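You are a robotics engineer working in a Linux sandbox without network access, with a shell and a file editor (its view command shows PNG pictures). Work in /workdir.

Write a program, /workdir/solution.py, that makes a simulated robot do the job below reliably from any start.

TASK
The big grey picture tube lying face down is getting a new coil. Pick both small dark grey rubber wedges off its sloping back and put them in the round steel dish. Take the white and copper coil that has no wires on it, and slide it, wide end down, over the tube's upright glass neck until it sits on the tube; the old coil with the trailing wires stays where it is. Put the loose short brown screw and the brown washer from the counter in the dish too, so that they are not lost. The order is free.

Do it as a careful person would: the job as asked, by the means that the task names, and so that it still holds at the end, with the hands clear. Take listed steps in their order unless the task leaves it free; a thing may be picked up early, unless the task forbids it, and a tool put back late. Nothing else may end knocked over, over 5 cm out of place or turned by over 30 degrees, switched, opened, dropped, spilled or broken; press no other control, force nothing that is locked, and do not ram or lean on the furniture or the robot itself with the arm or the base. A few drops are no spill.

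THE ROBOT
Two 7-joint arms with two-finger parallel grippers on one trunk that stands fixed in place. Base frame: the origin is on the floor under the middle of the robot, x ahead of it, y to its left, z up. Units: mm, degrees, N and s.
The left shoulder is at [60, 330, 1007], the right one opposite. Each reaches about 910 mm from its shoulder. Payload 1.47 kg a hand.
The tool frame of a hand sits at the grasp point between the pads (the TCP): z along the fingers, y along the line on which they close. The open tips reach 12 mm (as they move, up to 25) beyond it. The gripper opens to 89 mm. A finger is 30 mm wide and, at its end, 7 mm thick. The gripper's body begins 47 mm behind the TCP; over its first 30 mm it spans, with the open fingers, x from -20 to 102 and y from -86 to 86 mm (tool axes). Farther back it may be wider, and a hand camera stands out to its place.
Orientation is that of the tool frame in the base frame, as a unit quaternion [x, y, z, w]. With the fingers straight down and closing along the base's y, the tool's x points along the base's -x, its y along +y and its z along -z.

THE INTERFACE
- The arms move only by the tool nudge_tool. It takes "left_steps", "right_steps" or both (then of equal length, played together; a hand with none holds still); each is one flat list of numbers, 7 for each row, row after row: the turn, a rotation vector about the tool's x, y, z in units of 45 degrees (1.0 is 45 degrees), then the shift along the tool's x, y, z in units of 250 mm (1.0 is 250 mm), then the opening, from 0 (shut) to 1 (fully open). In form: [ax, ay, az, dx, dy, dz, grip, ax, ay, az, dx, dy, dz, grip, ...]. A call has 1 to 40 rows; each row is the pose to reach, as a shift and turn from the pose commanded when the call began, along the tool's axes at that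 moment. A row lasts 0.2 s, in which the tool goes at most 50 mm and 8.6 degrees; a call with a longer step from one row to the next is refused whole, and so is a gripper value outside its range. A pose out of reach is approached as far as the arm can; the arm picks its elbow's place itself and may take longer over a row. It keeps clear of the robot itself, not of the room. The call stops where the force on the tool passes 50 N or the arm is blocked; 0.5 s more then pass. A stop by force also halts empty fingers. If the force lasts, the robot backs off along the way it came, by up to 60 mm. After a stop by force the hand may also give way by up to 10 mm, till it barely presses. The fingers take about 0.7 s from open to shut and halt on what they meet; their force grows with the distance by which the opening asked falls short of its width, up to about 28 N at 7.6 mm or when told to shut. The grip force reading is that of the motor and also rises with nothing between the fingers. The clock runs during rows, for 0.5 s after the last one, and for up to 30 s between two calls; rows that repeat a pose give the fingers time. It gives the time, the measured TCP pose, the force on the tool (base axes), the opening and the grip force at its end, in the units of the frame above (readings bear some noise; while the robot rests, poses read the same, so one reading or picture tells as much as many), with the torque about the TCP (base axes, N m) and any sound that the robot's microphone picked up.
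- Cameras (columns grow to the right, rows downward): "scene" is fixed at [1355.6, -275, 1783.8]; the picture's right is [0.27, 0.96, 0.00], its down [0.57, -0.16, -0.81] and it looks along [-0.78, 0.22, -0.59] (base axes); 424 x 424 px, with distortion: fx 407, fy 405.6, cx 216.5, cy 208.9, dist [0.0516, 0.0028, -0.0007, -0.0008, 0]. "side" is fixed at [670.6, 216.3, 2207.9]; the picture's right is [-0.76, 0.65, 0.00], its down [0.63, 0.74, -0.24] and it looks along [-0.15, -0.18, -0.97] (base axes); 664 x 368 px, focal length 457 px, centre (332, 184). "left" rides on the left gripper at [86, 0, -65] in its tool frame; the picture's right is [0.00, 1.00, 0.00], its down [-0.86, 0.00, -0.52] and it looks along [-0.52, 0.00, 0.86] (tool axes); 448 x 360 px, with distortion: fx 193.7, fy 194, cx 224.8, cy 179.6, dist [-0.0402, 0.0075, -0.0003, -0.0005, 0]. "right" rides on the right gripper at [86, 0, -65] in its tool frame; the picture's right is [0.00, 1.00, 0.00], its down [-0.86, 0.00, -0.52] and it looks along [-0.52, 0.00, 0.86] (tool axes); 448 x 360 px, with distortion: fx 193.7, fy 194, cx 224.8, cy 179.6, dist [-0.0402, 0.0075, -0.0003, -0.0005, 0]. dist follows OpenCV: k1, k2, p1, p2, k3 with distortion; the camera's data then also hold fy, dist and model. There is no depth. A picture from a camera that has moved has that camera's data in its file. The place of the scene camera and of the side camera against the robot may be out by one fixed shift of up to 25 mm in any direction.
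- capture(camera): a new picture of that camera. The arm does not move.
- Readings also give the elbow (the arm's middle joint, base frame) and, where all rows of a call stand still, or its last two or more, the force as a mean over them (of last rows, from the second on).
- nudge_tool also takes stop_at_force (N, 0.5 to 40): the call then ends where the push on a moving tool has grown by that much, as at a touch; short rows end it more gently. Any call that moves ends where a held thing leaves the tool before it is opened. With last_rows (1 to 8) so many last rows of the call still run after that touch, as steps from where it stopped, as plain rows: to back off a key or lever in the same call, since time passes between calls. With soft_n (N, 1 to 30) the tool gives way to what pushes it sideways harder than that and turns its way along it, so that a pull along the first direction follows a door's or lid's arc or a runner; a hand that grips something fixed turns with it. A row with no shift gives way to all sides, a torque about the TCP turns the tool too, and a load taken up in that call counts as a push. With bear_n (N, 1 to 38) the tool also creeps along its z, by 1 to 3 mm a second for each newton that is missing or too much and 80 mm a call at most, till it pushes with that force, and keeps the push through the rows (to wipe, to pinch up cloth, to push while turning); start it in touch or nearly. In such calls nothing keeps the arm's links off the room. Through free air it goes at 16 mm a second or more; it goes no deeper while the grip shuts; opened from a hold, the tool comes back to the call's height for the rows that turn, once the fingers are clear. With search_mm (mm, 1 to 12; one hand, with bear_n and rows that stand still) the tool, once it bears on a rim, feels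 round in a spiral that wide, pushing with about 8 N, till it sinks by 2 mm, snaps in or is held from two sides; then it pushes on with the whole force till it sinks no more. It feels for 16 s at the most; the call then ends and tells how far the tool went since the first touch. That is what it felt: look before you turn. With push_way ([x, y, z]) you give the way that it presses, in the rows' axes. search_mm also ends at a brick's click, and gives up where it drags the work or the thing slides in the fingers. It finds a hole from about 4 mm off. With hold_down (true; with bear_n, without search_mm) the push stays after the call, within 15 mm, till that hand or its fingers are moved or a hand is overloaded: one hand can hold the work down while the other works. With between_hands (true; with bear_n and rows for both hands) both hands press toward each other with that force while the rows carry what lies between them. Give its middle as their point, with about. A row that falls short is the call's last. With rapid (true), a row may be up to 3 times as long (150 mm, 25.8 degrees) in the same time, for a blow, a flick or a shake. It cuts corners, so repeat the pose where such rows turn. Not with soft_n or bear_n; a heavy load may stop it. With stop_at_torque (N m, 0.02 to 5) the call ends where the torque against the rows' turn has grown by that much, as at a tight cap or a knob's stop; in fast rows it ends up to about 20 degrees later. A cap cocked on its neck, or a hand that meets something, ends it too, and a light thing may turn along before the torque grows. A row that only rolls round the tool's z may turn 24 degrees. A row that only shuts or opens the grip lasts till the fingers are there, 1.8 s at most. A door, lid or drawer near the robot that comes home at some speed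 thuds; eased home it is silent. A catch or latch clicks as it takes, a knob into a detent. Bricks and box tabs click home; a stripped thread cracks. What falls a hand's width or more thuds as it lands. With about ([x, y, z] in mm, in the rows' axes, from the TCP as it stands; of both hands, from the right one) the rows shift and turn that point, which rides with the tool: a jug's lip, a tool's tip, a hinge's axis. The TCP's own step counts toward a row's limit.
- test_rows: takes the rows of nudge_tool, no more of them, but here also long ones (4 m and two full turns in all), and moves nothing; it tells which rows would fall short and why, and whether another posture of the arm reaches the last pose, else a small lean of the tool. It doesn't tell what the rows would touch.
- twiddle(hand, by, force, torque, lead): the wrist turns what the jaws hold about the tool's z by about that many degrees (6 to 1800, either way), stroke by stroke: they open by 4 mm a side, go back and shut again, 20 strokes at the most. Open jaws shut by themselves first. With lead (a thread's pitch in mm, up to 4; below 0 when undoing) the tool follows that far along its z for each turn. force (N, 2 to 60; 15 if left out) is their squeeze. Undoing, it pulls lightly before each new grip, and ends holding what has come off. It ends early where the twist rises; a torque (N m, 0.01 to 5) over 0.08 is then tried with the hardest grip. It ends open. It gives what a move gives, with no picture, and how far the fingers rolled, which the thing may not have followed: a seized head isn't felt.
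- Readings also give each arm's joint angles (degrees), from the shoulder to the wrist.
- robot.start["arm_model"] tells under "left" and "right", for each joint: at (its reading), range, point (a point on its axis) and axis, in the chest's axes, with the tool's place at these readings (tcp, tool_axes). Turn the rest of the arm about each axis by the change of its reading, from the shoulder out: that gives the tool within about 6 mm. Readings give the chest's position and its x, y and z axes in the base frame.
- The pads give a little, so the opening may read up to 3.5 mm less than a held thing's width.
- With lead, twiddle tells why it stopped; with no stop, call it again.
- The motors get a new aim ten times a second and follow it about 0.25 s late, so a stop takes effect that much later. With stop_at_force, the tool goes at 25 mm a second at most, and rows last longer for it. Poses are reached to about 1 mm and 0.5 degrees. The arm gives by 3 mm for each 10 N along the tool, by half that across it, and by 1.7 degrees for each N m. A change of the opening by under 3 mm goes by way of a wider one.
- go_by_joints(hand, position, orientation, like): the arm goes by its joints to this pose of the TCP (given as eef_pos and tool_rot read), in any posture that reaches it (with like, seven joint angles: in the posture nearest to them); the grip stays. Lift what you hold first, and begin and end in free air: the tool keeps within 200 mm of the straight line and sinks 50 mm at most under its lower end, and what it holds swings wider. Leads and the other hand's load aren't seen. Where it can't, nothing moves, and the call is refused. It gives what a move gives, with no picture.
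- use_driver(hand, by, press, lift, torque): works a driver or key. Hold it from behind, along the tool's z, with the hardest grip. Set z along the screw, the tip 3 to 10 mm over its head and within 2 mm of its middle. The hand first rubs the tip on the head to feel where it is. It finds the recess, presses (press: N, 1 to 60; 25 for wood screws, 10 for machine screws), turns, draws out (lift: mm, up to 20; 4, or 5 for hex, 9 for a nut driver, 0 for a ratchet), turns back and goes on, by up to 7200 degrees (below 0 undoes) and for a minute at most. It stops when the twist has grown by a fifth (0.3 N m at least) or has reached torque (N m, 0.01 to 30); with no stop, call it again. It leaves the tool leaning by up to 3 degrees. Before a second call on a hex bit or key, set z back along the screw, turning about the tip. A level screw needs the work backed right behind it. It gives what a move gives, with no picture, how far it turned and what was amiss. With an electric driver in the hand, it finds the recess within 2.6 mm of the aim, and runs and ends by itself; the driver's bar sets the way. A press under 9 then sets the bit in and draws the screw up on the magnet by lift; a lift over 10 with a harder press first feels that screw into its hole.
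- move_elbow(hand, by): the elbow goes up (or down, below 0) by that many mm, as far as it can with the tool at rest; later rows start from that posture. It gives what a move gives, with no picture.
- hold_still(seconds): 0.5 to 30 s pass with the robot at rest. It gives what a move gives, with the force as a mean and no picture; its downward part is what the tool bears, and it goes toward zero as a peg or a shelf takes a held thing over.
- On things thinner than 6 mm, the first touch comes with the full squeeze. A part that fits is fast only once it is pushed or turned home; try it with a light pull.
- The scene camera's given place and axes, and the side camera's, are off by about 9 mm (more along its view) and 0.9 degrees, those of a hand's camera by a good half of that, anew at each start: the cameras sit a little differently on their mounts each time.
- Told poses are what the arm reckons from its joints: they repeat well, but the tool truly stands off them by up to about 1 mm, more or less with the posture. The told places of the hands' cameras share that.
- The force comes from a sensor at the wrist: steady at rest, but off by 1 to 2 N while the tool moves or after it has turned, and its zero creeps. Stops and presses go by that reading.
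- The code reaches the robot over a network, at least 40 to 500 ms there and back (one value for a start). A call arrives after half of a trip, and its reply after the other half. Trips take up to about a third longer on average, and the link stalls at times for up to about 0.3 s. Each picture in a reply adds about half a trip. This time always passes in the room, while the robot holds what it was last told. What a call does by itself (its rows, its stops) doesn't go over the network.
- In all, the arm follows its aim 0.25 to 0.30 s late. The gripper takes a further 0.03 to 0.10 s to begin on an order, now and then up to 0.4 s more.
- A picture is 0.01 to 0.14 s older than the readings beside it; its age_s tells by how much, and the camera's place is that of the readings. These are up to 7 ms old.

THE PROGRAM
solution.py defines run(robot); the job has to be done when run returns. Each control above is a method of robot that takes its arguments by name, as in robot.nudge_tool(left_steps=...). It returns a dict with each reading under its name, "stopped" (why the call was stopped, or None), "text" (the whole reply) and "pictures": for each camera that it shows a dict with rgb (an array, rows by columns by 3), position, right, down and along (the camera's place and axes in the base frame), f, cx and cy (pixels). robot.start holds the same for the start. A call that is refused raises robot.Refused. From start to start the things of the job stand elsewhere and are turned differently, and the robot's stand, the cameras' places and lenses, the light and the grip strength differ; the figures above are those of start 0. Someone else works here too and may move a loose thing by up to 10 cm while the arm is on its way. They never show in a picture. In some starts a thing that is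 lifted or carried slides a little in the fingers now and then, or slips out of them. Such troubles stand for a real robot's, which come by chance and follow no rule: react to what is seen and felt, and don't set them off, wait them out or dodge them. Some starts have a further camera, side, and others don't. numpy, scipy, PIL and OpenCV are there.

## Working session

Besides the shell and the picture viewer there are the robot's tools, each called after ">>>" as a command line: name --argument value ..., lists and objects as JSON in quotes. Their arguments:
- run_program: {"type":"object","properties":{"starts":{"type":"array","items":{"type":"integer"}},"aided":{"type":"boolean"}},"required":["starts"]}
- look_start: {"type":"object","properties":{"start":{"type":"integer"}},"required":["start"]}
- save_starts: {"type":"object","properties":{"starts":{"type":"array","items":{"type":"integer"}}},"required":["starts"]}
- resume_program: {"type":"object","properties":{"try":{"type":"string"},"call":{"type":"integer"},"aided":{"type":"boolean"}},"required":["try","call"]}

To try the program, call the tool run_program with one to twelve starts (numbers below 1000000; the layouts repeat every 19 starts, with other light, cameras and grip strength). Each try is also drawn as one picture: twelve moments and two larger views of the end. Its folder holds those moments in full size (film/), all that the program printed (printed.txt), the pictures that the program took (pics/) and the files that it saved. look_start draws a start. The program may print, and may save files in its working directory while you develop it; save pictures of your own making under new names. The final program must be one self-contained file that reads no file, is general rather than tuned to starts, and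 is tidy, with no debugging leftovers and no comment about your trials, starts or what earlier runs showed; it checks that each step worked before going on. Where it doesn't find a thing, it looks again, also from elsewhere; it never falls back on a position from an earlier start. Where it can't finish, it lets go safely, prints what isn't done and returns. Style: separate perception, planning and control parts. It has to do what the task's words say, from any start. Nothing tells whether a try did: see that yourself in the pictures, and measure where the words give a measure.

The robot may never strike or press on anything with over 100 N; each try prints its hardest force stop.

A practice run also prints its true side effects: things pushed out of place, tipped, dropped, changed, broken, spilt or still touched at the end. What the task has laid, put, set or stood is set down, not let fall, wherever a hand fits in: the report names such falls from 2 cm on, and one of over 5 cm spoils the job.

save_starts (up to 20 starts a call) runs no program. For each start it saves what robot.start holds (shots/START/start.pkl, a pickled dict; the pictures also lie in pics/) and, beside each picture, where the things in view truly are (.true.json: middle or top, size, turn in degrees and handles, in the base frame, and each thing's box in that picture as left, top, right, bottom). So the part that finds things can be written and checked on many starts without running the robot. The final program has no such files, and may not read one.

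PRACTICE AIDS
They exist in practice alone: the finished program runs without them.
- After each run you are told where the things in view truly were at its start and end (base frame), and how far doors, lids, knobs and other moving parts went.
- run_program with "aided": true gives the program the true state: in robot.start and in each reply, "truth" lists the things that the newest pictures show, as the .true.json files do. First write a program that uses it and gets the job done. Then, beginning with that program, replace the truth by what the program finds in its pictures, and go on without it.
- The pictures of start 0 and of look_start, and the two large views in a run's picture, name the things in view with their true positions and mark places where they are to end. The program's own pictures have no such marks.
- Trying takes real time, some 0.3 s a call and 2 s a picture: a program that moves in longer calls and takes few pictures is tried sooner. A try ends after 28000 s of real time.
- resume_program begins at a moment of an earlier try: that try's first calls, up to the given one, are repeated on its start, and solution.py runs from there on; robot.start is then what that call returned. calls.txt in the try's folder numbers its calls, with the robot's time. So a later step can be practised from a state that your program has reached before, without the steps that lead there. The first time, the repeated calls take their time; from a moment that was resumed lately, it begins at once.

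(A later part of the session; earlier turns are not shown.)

```bash
cd /workdir; wc -l src/*.py; cat src/a_head.py src/b_view.py src/c_find.py
```

```text
  147 src/a_head.py
  143 src/b_view.py
  103 src/c_find.py
  243 src/d_things.py
  313 src/e_plan.py
  102 src/f_arm.py
  348 src/g_job.py
 1399 total
"""Fit the spare deflection coil on a picture tube and clear the small parts into the dish.

The file has four parts: geometry, perception (what stands where, from the hand cameras),
planning (which hand, which grasp, which way) and control (moves, checks and retries).
Lengths are in mm, forces in N and angles in degrees, in the robot's base frame.
"""
import itertools
from dataclasses import dataclass, field, replace

import cv2
import numpy as np
from scipy import ndimage, optimize
from scipy.spatial.transform import Rotation

HANDS = ("left", "right")
UP = np.array([0.0, 0.0, 1.0])
FULL_OPENING = 89.0

# Sizes of the things of the job; heights count from the thing's own foot.
DISH_RADIUS, DISH_RIM, DISH_FLOOR, DISH_ROOM = 74.0, 42.0, 14.0, 56.0
COIL_RADIUS, COIL_BOARD, COIL_TOP = 73.0, 87.5, 109.5
WEDGE_LENGTH, WEDGE_WIDTH, WEDGE_HEIGHT = 42.0, 19.0, 13.0
WEDGE_BAND, WEDGE_BAND_HEIGHT = 11.0, 9.0  # the pale band, from the middle toward the thin end
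NECK_HEIGHT, TUBE_SIZE = 332.0, (495.0, 405.0)
SEATED_DEPTH = 67.0  # of the collar's top under the neck's tip, once the coil sits on the tube
TUBE_PROFILE = np.array([(0, NECK_HEIGHT), (15, NECK_HEIGHT), (16, 240), (30, 200), (50, 168),
                         (70, 149), (150, 126), (200, 104), (245, 78), (300, 50)]).T

# Round marks as concentric edges: radius, sense (1 is brighter outside, 0 is either) and weight.
NECK_TIP = ((3.0, 1, 0.65), (6.5, -1, 0.35))
COLLAR = ((15.0, 1, 0.6), (18.5, -1, 0.4))
DISH_RIM_EDGE = ((72.5, 1, 0.3), (73.5, 0, 0.35))
DISH_FLOOR_EDGE = ((62.0, 0, 0.35),)


def trace(*what):
    print(*[np.round(w, 2 if np.ndim(w) == 0 else 1) if isinstance(w, (float, np.floating, np.ndarray)) else w for w in what])


# ======================================================================================
# Geometry
# ======================================================================================

def unit(v):
    v = np.asarray(v, float)
    return v / np.linalg.norm(v, axis=-1, keepdims=True)


def turn(rotvec):
    return cv2.Rodrigues(np.asarray(rotvec, float))[0]


def turn_between(a, b):
    """Rotation vector, in the axes of a, that takes orientation a to b."""
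    return Rotation.from_matrix(a.T @ b).as_rotvec()


def heading(azimuth):
    return np.array([np.cos(np.radians(azimuth)), np.sin(np.radians(azimuth)), 0.0])


def azimuth_of(v):
    return float(np.degrees(np.arctan2(v[1], v[0])))


def wrapped(angle, period=360.0):
    return (angle + period / 2) % period - period / 2


def at_height(point, z):
    return np.array([point[0], point[1], z], float)


def apart(a, b):
    """Horizontal distance."""
    return float(np.hypot(a[0] - b[0], a[1] - b[1]))


def tool_axes(azimuth, tilt):
    """Fingers lean by tilt from straight down toward azimuth, close level, camera on top."""
    ahead, lean = heading(azimuth), np.radians(tilt)
    z = np.sin(lean) * ahead - np.cos(lean) * UP
    x = np.cos(lean) * ahead + np.sin(lean) * UP
    return np.column_stack([x, np.cross(z, x), z])


def tip_reach(opening):
    """How far the finger tips stand beyond the TCP; they swing on 55 mm links."""
    swing = 35.5 - (FULL_OPENING - opening) / 2
    return float(np.sqrt(55.0 ** 2 - swing ** 2) - 30.0)


def tip_drop(opening, tilt):
    """How far the lowest corner of the fingers lies under the TCP."""
    lean = np.radians(tilt)
    return tip_reach(opening) * np.cos(lean) + 15.0 * abs(np.sin(lean))


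@dataclass(frozen=True)
class Pose:
    """A place of the TCP, with the tool turned as in tool_axes."""
    p: np.ndarray
    azimuth: float
    tilt: float

    @property
    def R(self):
        return tool_axes(self.azimuth, self.tilt)

    def shifted(self, by):
        return Pose(self.p + by, self.azimuth, self.tilt)

    def toward(self, other, share):
        return Pose(self.p + share * (other.p - self.p),
                    self.azimuth + share * (other.azimuth - self.azimuth),
                    self.tilt + share * (other.tilt - self.tilt))

    def steps_to(self, other, length, angle):
        """How many steps of at most this length and angle lead to another pose."""
        swing = np.hypot(other.azimuth - self.azimuth, other.tilt - self.tilt)
        return max(1, int(np.ceil(max(np.linalg.norm(other.p - self.p) / length, swing / angle))))


class Grid:
    """A level raster: rows run along the base's x, columns along its y."""

    def __init__(self, low, high, cell):
        self.low, self.cell = np.asarray(low, float)[:2], cell
        self.shape = tuple(np.ceil((np.asarray(high)[:2] - self.low) / cell).astype(int) + 1)
        self.xy = self.low + cell * np.stack(np.indices(self.shape), -1)

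    @classmethod
    def around(cls, point, reach, cell):
        return cls(np.asarray(point)[:2] - reach, np.asarray(point)[:2] + reach, cell)

    def points(self, z):
        return np.dstack([self.xy, np.broadcast_to(z, self.shape)])

    def place(self, index):
        return self.low + self.cell * np.asarray(index, float)

    def index(self, points):
        index = np.round((np.asarray(points)[..., :2] - self.low) / self.cell).astype(int)
        return tuple(np.moveaxis(np.clip(index, 0, np.array(self.shape) - 1), -1, 0))

    def distance_from(self, point):
        return np.linalg.norm(self.xy - np.asarray(point)[:2], axis=-1)


# ======================================================================================
# Perception
# ======================================================================================

CAMERA_AT = np.array([86.0, 0.0, -65.0])  # in the tool frame
CAMERA_AXES = np.array([[0.0, 1.0, 0.0], [-0.856, 0.0, -0.517], [-0.517, 0.0, 0.856]]).T


class View:
    """A hand camera's picture, with the camera's place corrected for how it is mounted."""

    def __init__(self, hand, picture, opening):
        self.hand, self.opening = hand, opening
        self.rgb = np.ascontiguousarray(picture["rgb"])
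        self.focal = np.array([picture["f"], picture.get("fy", picture["f"])])
        self.centre = np.array([picture["cx"], picture["cy"]])
        self.dist = np.asarray(picture.get("dist", np.zeros(5)), float)
        axes = np.column_stack([picture[k] for k in ("right", "down", "along")])
        self.told_p = np.asarray(picture["position"], float)
        self.told_R = Rotation.from_matrix(axes).as_matrix()
        self.set_mount(np.zeros(6))
        self.set_tint(np.ones(3))

    def set_mount(self, mount):
        self.p = self.told_p + self.told_R @ mount[:3]
        self.R = self.told_R @ turn(mount[3:])
        self.clear = self._past_the_hand(margin=4.0 if np.any(mount) else 11.0)

    def set_tint(self, tint):
        """Tones are logs of brightness, redness and yellowness; the lit counter has about 0, 0, 0."""
        r, g, b = np.log(self.rgb / np.asarray(tint) + 8.0).transpose(2, 0, 1)
        light, red, yellow = (r + g) / 2, r - g, (r + g) / 2 - b
        counter_hue = (np.abs(red) < 0.06) & (np.abs(yellow) < 0.1)
        level = np.percentile(light[counter_hue] if counter_hue.sum() > 2000 else light, 75)
        self.tones = np.dstack([light - level, red, yellow]).astype(np.float32)

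    def project(self, points):
        local = (np.asarray(points, float) - self.p) @ self.R
        flat = np.clip(local[..., :2] / np.maximum(local[..., 2:], 1.0), -2.0, 2.0)
        x, y = flat[..., 0], flat[..., 1]
        k1, k2, p1, p2, k3 = self.dist
        r2 = x * x + y * y
        radial = 1 + r2 * (k1 + r2 * (k2 + r2 * k3))
        bent = np.stack([x * radial + 2 * p1 * x * y + p2 * (r2 + 2 * x * x),
                         y * radial + 2 * p2 * x * y + p1 * (r2 + 2 * y * y)], -1)
        return np.where(local[..., 2:] > 1.0, bent * self.focal + self.centre, -1e3)

    def local_rays(self, pixels):
        flat = (np.asarray(pixels, float).reshape(-1, 1, 2) - self.centre) / self.focal
        flat = cv2.undistortPoints(flat, np.eye(3), self.dist)[:, 0]
        return unit(np.column_stack([flat, np.ones(len(flat))]))

    def sample(self, points, image=None):
        """The tones seen at a raster of points, and which of the points are in view."""
        uv = self.project(points).astype(np.float32)
        image = self.tones if image is None else image
        values = cv2.remap(image, uv[..., 0], uv[..., 1], cv2.INTER_CUBIC,
                           borderMode=cv2.BORDER_REPLICATE)
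        return values, cv2.remap(self.clear, uv[..., 0], uv[..., 1], cv2.INTER_NEAREST) > 0

    def slide_to(self, point, z):
        """The point at height z that lies on the same line of sight."""
        return self.p + (point - self.p) * (z - self.p[2]) / (point[2] - self.p[2])

    def _past_the_hand(self, margin):
        """Mask of the pixels that the fingers, their links and the gripper's body leave free."""
        half, tip = self.opening / 2, tip_reach(self.opening)
        parts = [[(x, y, z) for x in (-22, 22) for y in (-52, 52) for z in (-50, -68)]]
        for side in (-1, 1):
            parts.append([(x, side * (half + y), tip + z) for x in (-15, 15)
                          for y, z in ((0, 0), (7, 0), (0, -42), (13, -42))])
            parts.append([(x, side * y, z) for x in (-15, 15) for y, z in
                          ((half + 3, tip - 38), (half + 32, tip - 50), (12, -62), (58, -68))])
        to_base = self.told_R @ CAMERA_AXES.T
        mask = np.ones(self.rgb.shape[:2], np.uint8)
        for corners in parts:
            pixels = self.project((np.array(corners) - CAMERA_AT) @ to_base.T + self.told_p)
            cv2.fillConvexPoly(mask, cv2.convexHull(np.round(pixels).astype(np.int32)), 0)
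        mask[[0, -1]], mask[:, [0, -1]] = 0, 0
        return (ndimage.distance_transform_edt(mask) > margin).astype(np.uint8)


def match_features(views):
    """Lines of sight (in camera axes) to the same features, for each pair of views."""
    sift, matcher = cv2.SIFT_create(contrastThreshold=0.015), cv2.BFMatcher()
    features = []
    for view in views:
        keys, descriptors = sift.detectAndCompute(cv2.cvtColor(view.rgb, cv2.COLOR_RGB2GRAY),
                                                  view.clear)
        pixels = np.array([key.pt for key in keys]).reshape(-1, 2) - 0.25
        features.append((view.local_rays(pixels), descriptors) if len(keys) > 2 else None)
    pairs = []
    for i, j in itertools.combinations(range(len(views)), 2):
        if features[i] is None or features[j] is None:
            continue
        nearest = matcher.knnMatch(features[i][1], features[j][1], k=2)
        good = [(a.queryIdx, a.trainIdx) for a, b in nearest if a.distance < 0.78 * b.distance]
        if good:
            a, b = np.array(good).T
            pairs.append((i, j, features[i][0][a], features[j][0][b]))
    return pairs


def cross_rays(p, a, q, b):
    """Where rays a from p and b from q pass each other: points, miss (pixels), and validity."""
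    normal = np.cross(a, b)
    sine = np.maximum(np.linalg.norm(normal, axis=1), 1e-6)
    s = np.einsum("ij,ij->i", np.cross(q - p, b), normal) / sine ** 2
    t = np.einsum("ij,ij->i", np.cross(q - p, a), normal) / sine ** 2
    base = unit(q - p)
    spread = np.hypot(np.linalg.norm(np.cross(base, a), axis=1),
                      np.linalg.norm(np.cross(base, b), axis=1))
    miss = 200.0 * (normal @ base) / spread
    valid = (s > 80) & (t > 80) & (s < 1500) & (sine > 0.12)
    return (p + s[:, None] * a + q + t[:, None] * b) / 2, miss, valid


def calibrate(views):
    """Find how each camera sits on its hand, so that lines of sight to the same feature meet.

    Corrects the views; returns the mounts and the features' places.
    """
    pairs = match_features(views)

    def crossings(x):
        mounts = dict(zip(HANDS, x.reshape(2, 6) * [1, 1, 1, 0.002, 0.002, 0.002]))
        at = [v.told_p + v.told_R @ mounts[v.hand][:3] for v in views]
        axes = [v.told_R @ turn(mounts[v.hand][3:]) for v in views]
        parts = [cross_rays(at[i], a @ axes[i].T, at[j], b @ axes[j].T) for i, j, a, b in pairs]
        return mounts, *(np.concatenate(column) for column in zip(*parts))

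    x = np.zeros(12)
    for gate in (8.0, 2.5, 1.2):
        _, _, miss, valid = crossings(x)
        use = valid & (np.abs(miss) < gate)
        x = optimize.least_squares(lambda x: np.r_[crossings(x)[2][use], 0.1 * x], x,
                                   loss="soft_l1", f_scale=gate / 4).x
    mounts, points, miss, valid = crossings(x)
    for view in views:
        view.set_mount(mounts[view.hand])
    return mounts, points[valid & (np.abs(miss) < 0.8)]


def counter_height(points):
    """The counter is the level on which most features within arm's height lie."""
    z = points[(points[:, 2] > 500) & (points[:, 2] < 1200), 2]
    level = z[np.argmax((np.abs(z[:, None] - z) < 3.0).sum(1))]
    return float(np.median(z[np.abs(z - level) < 5.0]))


def counter_tint(views, points):
    """The colour that the counter, the commonest bright surface, has in one camera."""
    colours = np.concatenate([c[seen] for c, seen in
                              (v.sample(points, v.rgb.astype(np.float32)) for v in views)])
    bright = colours[colours.sum(1) > np.median(colours.sum(1))]
    return np.median(bright / bright.mean(1, keepdims=True), axis=0)


def blur(image, sigma):
    return cv2.GaussianBlur(np.asarray(image, np.float32), (0, 0), sigma)


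def disc(radius):
    size = 2 * int(round(radius)) + 1
    return cv2.getStructuringElement(cv2.MORPH_ELLIPSE, (size, size))


def mosaic(views, points):
    """The median of the tones that the views show at a raster of points; NaN where none does."""
    layers = []
    for view in views:
        tones, seen = view.sample(points)
        layers.append(np.where(seen[..., None], tones, np.nan))
    layers = np.sort(layers, axis=0)
    count = np.maximum(np.isfinite(layers).sum(0, keepdims=True), 1)
    middle = [np.take_along_axis(layers, k, 0)[0] for k in ((count - 1) // 2, count // 2)]
    return (middle[0] + middle[1]) / 2


def blobs(mask, grid):
    """The cells of each connected patch of a mask, as places, largest patch first."""
    labels, count = ndimage.label(mask)
    return sorted((grid.xy[labels == k] for k in range(1, count + 1)), key=len, reverse=True)


def steps_seen(view, grid, z, faint=0.04):
    """Brightness steps at height z, as complex numbers of size up to 1, and how sharp the view is."""
    points = grid.points(z)
    light, seen = view.sample(points, view.tones[..., 0])
    pixel = np.linalg.norm(points[grid.shape[0] // 2, grid.shape[1] // 2] - view.p) / view.focal[0]
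    along_x, along_y = np.gradient(blur(light, max(0.7, 0.4 * pixel / grid.cell)))
    step = (along_x + 1j * along_y) * np.float32(max(1.0, pixel / grid.cell))
    return step / np.hypot(np.abs(step), faint), seen / np.float32(pixel)


def edge_field(views, grid, z):
    """The steps averaged over the views: with their sense, and squared, so either sense counts."""
    steps, weights = map(np.array, zip(*(steps_seen(view, grid, z) for view in views)))
    weights = weights / np.maximum(weights.sum(0), 0.5 * weights.sum(0).max() + 1e-9)
    return (weights * steps).sum(0), (weights * steps ** 2).sum(0)


def correlate(field_, kernel):
    return sum(cv2.filter2D(part(field_).astype(np.float32), -1, part(kernel).astype(np.float32),
                            borderType=cv2.BORDER_CONSTANT) for part in (np.real, np.imag))


def offsets(reach, cell):
    """Complex offsets x + iy of the cells of a kernel."""
    line = cell * np.arange(-np.ceil(reach / cell), np.ceil(reach / cell) + 1)
    return line[:, None] + 1j * line


def peak(score, grid):
    """The place of the highest score, finer than a cell, and that score."""
    index = np.array(np.unravel_index(np.argmax(score), score.shape))
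    padded, shift = np.pad(score, 1, mode="edge"), []
    for step in np.eye(2, dtype=int):
        low, top, high = (padded[tuple(index + 1 + k * step)] for k in (-1, 0, 1))
        shift.append(0.5 * (high - low) / max(2 * top - low - high, 1e-9))
    return grid.place(index + shift), float(score.max())


def match_round(views, edges, grid, z):
    """For each cell, how well the views show a level round mark about it at height z."""
    signed, either = edge_field(views, grid, z)
    at, score = offsets(edges[-1][0] + 2 * grid.cell, grid.cell), 0.0
    outward = np.exp(1j * np.angle(at))
    for radius, sense, weight in edges:
        ring = np.exp(-0.5 * ((np.abs(at) - radius) / (0.7 * grid.cell)) ** 2)
        ring *= weight / ring.sum()
        score += correlate(signed, sense * ring * outward) if sense else correlate(either, ring * outward ** 2)
    return score


def fit_round(views, edges, guess, reach, rise, cell):
    """The centre of a round mark within reach of a guess and rise of its height, and its score."""
    fits = []
    for z in guess[2] + np.arange(-rise, rise + 0.1, 1.5):
        centre = np.mean([view.slide_to(guess, z) for view in views], axis=0)
        grid = Grid.around(centre, reach + edges[-1][0] + 3 * cell, cell)
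        place, score = peak(match_round(views, edges, grid, z) * (grid.distance_from(centre) < reach), grid)
        fits.append((at_height(place, z), score))
    return max(fits, key=lambda fit: fit[1])
```

```bash
cd /workdir; cat src/d_things.py
```

```text
@dataclass
class Thing:
    kind: str             # "brass" (the screw or the washer), "wedge" or "coil"
    foot: np.ndarray      # the middle of its underside
    azimuth: float = 0.0  # of a wedge, from the thick end to the thin one
    slope: float = 0.0    # of a wedge, upward in that direction
    score: float = 0.0


@dataclass
class Scene:
    """What stands where on the counter; rasters are on grid and count from the counter up."""
    grid: Grid
    counter: float
    neck: np.ndarray = None   # its tip
    tube: np.ndarray = None   # raster of the tube's back
    clutter: np.ndarray = None  # raster of what is no part of the job
    extent: np.ndarray = None  # mask of the counter
    dish: np.ndarray = None   # the middle of its foot
    things: list = field(default_factory=list)  # loose things of the job outside the dish
    stored: list = field(default_factory=list)  # things put in the dish, as (kind, offset, azimuth)
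    fitted: list = field(default_factory=list)  # the coil, once it sits on the tube

    def ground(self, grid):
        """The height of the tube's back or of the counter under each cell of a grid."""
        cells = ((grid.xy - self.grid.low) / self.grid.cell).astype(np.float32)
        return self.counter + cv2.remap(self.tube, cells[..., 1], cells[..., 0], cv2.INTER_LINEAR)

    def is_open(self, place):
        """Whether a small thing at this place would lie in the open: in no dish, coil or clutter."""
        cell = self.grid.index(place)
        return (self.extent[cell] and self.clutter[cell] < 30 and apart(place, self.dish) > DISH_RADIUS + 5
                and all(apart(place, coil.foot) > COIL_RADIUS + 5 for coil in self.of_kind("coil") + self.fitted))

    def of_kind(self, kind):
        return [thing for thing in self.things if thing.kind == kind]


def find_tube(views, grid, counter):
    """The tip of the neck and the raster of the tube's back, or None."""
    light, _, yellow = mosaic(views, grid.points(counter + 50.0)).transpose(2, 0, 1)
    dark = ((light < -0.3) & (yellow < -0.1)).astype(np.uint8)
    dark = cv2.morphologyEx(dark, cv2.MORPH_CLOSE, disc(18 / grid.cell))
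    dark = cv2.morphologyEx(dark, cv2.MORPH_OPEN, disc(90 / grid.cell))
    for cells in blobs(dark, grid)[:2]:
        middle, size, angle = cv2.minAreaRect(cells.astype(np.float32))
        tip, _ = fit_round(views, NECK_TIP, at_height(middle, counter + NECK_HEIGHT), 45, 3, 1.0)
        tip, score = fit_round(views, NECK_TIP, tip, 4, 6, 0.5)
        if score > 0.55:
            along = np.abs((grid.xy - tip[:2]) @ heading(angle + 90 * (size[1] > size[0]))[:2])
            across = np.sqrt(np.maximum(grid.distance_from(tip) ** 2 - along ** 2, 0.0))
            back = np.interp(grid.distance_from(tip), *TUBE_PROFILE)
            back = np.minimum(back, np.interp(across, (140, 200), (NECK_HEIGHT, 85)))
            inside = (along < TUBE_SIZE[0] / 2) & (across < TUBE_SIZE[1] / 2)
            return at_height(tip, (tip[2] + counter + NECK_HEIGHT) / 2), np.float32(back * inside)
    return None


def find_coil(views, scene, near, reach):
    """The upright coil on the counter: a collar's ring, over copper where the sides are in view."""
    grid, z = Grid.around(near, reach + COIL_RADIUS, 2.0), scene.counter + COIL_TOP
    allowed = (grid.distance_from(near) < reach) & (scene.ground(grid) == scene.counter)
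    if len(views) > 1:
        light, red, _ = mosaic(views, grid.points(scene.counter + 30.0)).transpose(2, 0, 1)
        allowed &= blur((red > 0.2) & (light < -0.2), 35 / grid.cell) > 0.02
    top, _ = peak(match_round(views, COLLAR, grid, z) * allowed, grid)
    top, score = fit_round(views, COLLAR, at_height(top, z), 4, 0, 0.7)
    trace("coil", top, score)
    return [Thing("coil", at_height(top, scene.counter), score=score)] if score > 0.42 and allowed.any() else []


def find_fitted_coil(views, scene):
    """The coil, if its collar rings the neck at the depth at which it sits on the tube."""
    top, score = fit_round(views, COLLAR, scene.neck - SEATED_DEPTH * UP, 6, 6, 0.8)
    trace("fitted", top - scene.neck, score)
    return [Thing("coil", top - COIL_TOP * UP, score=score)] if score > 0.3 else []


def find_dish(views, scene, near, reach):
    """The middle of the dish's foot, or None."""
    grid = Grid.around(near, reach + DISH_RADIUS + 10, 2.5)
    allowed = (grid.distance_from(near) < reach) & (scene.ground(grid) == scene.counter)
    for coil in scene.of_kind("coil"):
        allowed &= grid.distance_from(coil.foot) > COIL_RADIUS + 40
    scores = (match_round(views, DISH_RIM_EDGE, grid, scene.counter + DISH_RIM) +
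              match_round(views, DISH_FLOOR_EDGE, grid, scene.counter + DISH_FLOOR - 2))
    middle, score = peak(scores * allowed, grid)
    trace("dish", middle, score)
    return at_height(middle, scene.counter) if score > 0.33 else None


def find_brass(views, scene, near, reach):
    """The screw and the washer: small, dark and brown, each by itself on the counter."""
    grid = Grid.around(near, reach + 40, 1.5)
    tones = np.nan_to_num(mosaic(views, grid.points(scene.counter + 3.0)))
    light, red, yellow = tones.transpose(2, 0, 1)
    blue = blur(light - yellow, 1.0)
    around = cv2.morphologyEx(blue, cv2.MORPH_CLOSE, disc(18 / grid.cell))
    dark = ndimage.binary_fill_holes(around - blue > 0.5).astype(np.uint8)
    counter = (light > -0.9) & (np.abs(red) < 0.1) & (np.abs(yellow) < 0.25)
    found = []
    for cells in blobs(cv2.morphologyEx(dark, cv2.MORPH_OPEN, disc(3)), grid):
        middle, length = cells.mean(0), max(cv2.minAreaRect(cells.astype(np.float32))[1])
        if not (170 < len(cells) * grid.cell ** 2 < 1000 and length < 40
                and apart(middle, near) < reach and scene.is_open(middle)):
            continue
        distance = grid.distance_from(middle)
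        inside, outside = distance < 9, (distance > 22) & (distance < 32)
        brown = np.mean((yellow + red)[inside]) - np.median((yellow + red)[outside])
        trace("brass", middle, len(cells) * grid.cell ** 2, brown, counter[outside].mean())
        if brown > 0.2 and counter[outside].mean() > 0.5:
            found.append(Thing("brass", at_height(middle, scene.counter), score=counter[outside].mean()))
    return sorted(found, key=lambda thing: -thing.score)


def wedge_kernels(azimuth, cell):
    """Templates about the middle of a wedge's pale band: the band's edges, and the outline."""
    way = np.exp(1j * np.radians(azimuth))
    at = offsets(WEDGE_LENGTH, cell) / way
    along, across = at.real, np.abs(at.imag)

    def line(distance, span):
        weights = np.exp(-0.5 * (distance / max(0.7 * cell, 1.0)) ** 2) * span
        return weights / weights.sum()

    within, beyond = across < 8, (across > 13) & (across < 22)
    band = sum(sense * (line(along + 3.5 * sense, within) - 0.7 * line(along + 3.5 * sense, beyond))
               for sense in (-1, 1)) * way / 2
    thick_end = -WEDGE_BAND - WEDGE_LENGTH / 2
    sides = line(across - WEDGE_WIDTH / 2, (along > thick_end) & (along < 6))
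    return band, (0.3 * line(along - thick_end, within) - 0.7 * sides) * way ** 2


def match_wedge(views, grid, z, azimuths):
    """For each cell, how well a wedge's band would lie there, and at which azimuth."""
    signed, either = edge_field(views, grid, z)
    scores = []
    for azimuth in azimuths:
        band, outline = wedge_kernels(azimuth, grid.cell)
        scores.append(np.sqrt(np.maximum(correlate(signed, band), 0) *
                              np.maximum(correlate(either, outline), 0)))
    return np.max(scores, axis=0), np.asarray(azimuths)[np.argmax(scores, axis=0)]


def has_wedge_colours(tones, grid, band, azimuth):
    """A wedge's band is paler and yellower than its body, and the body is plain."""
    at = (grid.xy - band) @ [1, 1j] / np.exp(1j * np.radians(azimuth))
    on_band = tones[(np.abs(at.real) < 2.5) & (np.abs(at.imag) < 7)]
    on_body = tones[(np.abs(at.real + 16) < 8) & (np.abs(at.imag) < 6)]
    paler, _, yellower = on_band.mean(0) - on_body.mean(0)
    return paler > 0.2 and yellower > 0.04 and on_body[:, 0].std() < 0.12 and on_body[:, 0].mean() < -0.4


def fit_wedge(views, scene, band, azimuth):
    """A wedge's place and direction, given roughly where its band lies."""
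    grid, fits = Grid.around(band, WEDGE_LENGTH + 6, 1.0), []
    ground = scene.ground(grid)
    for rise in (-5.0, -2.5, 0.0, 2.5, 5.0) if len(views) > 1 else (0.0,):
        scores, azimuths = match_wedge(views, grid, ground + WEDGE_BAND_HEIGHT + rise,
                                       azimuth + np.arange(-12.0, 13.0, 3.0))
        place, score = peak(scores * (grid.distance_from(band) < 7), grid)
        fits.append((score - 0.004 * abs(rise), azimuths[grid.index(place)], place))
    score, azimuth, band = max(fits, key=lambda fit: fit[0])
    way = heading(azimuth)[:2]
    middle = band - WEDGE_BAND * way
    low, level, high = (ground[grid.index(middle + k * way)] for k in (-15, 0, 15))
    trace("wedge", middle, azimuth, score)
    return Thing("wedge", at_height(middle, level), wrapped(azimuth),
                 float(np.degrees(np.arctan2(high - low, 30.0))), score)


def find_wedges(views, scene, near, reach):
    """Wedges on the tube's back or on the counter, best first."""
    grid = Grid.around(near, reach + WEDGE_LENGTH, 1.7)
    z = scene.ground(grid) + WEDGE_BAND_HEIGHT
    scores, azimuths = match_wedge(views, grid, z, np.arange(0.0, 360.0, 12.0))
    scores *= grid.distance_from(near) < reach
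    tones, found = mosaic(views, grid.points(z)), []
    for _ in range(40):
        band, score = peak(scores, grid)
        if score < 0.22:
            break
        azimuth = azimuths[grid.index(band)]
        is_wedge = scene.is_open(band) and has_wedge_colours(tones, grid, band, azimuth)
        if is_wedge:
            found.append(fit_wedge(views, scene, band, azimuth))
        scores[grid.distance_from(band) < (WEDGE_WIDTH if is_wedge else 8)] = 0.0
    return sorted((wedge for wedge in found if wedge.score > 0.33), key=lambda wedge: -wedge.score)


FINDERS = {"wedge": find_wedges, "brass": find_brass, "coil": find_coil}


def shows_a_thing(view, point):
    """Whether something lies at a point of the dish's floor, which is smooth by itself."""
    grid = Grid.around(point, 16, 1.0)
    steps, seen = steps_seen(view, grid, point[2] + 3.0, faint=0.08)
    trace("in dish", float(np.percentile(np.abs(steps) * (seen > 0), 90)), float((seen > 0).mean()))
    return np.percentile(np.abs(steps) * (seen > 0), 90) > 0.4


def edge_heights(views, grid, counter):
    """For each cell, the height at which the views' edges agree best, and how well they do."""
    levels, agreement = np.arange(0.0, 250.0, 5.0), []
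    for level in levels:
        steps, weights = map(np.array, zip(*(steps_seen(view, grid, counter + level) for view in views)))
        steps, count = steps * (weights > 0), (weights > 0).sum(0)
        pairs = np.abs(steps.sum(0)) ** 2 - (np.abs(steps) ** 2).sum(0)
        agreement.append(blur(pairs / np.maximum(count * (count - 1), 6), 2.0))
    return levels[np.argmax(agreement, axis=0)], np.max(agreement, axis=0)


def covered_cells(views, grid, counter):
    """Where hardly a view shows the plain counter; joints and scratches are too thin to count."""
    plain, count = 0, 0
    for view in views:
        tones, seen = view.sample(grid.points(counter))
        light, red, yellow = blur(tones, 1.0).transpose(2, 0, 1)
        smooth = blur(np.abs(steps_seen(view, grid, counter)[0]), 2.0) < 0.4
        plain += seen & smooth & (light > -0.6) & (np.abs(red) < 0.06) & (np.abs(yellow) < 0.1)
        count += seen
    return plain < 0.3 * count


def map_counter(views, scene):
    """Fill in how far the counter goes and how high the clutter on it stands."""
    grid = scene.grid
    height, agreement = edge_heights(views, grid, scene.counter)
    known = scene.tube > 0
    for foot in [scene.dish] + [coil.foot for coil in scene.of_kind("coil")]:
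        known |= grid.distance_from(foot) < DISH_RADIUS
    sure = [cells for cells in blobs(agreement > 0.33, grid) if len(cells) > 120]
    cells = np.int32((np.concatenate(sure + [grid.xy[known]]) - grid.low)[:, ::-1] / grid.cell)
    scene.extent = cv2.fillConvexPoly(np.zeros(grid.shape, np.uint8), cv2.convexHull(cells), 1) > 0
    covered = covered_cells(views, grid, scene.counter) & scene.extent
    covered &= ndimage.distance_transform_edt(~known) * grid.cell > 35
    covered = cv2.morphologyEx(np.uint8(covered), cv2.MORPH_OPEN, disc(24 / grid.cell))
    height = cv2.medianBlur(np.uint8(height * (agreement > 0.24) * covered), 5)
    height = cv2.dilate(height, disc(12 / grid.cell)) * covered
    labels, _ = ndimage.label(height)
    scene.clutter = np.float32(height * (np.bincount(labels.ravel())[labels] * grid.cell ** 2 > 900))
```

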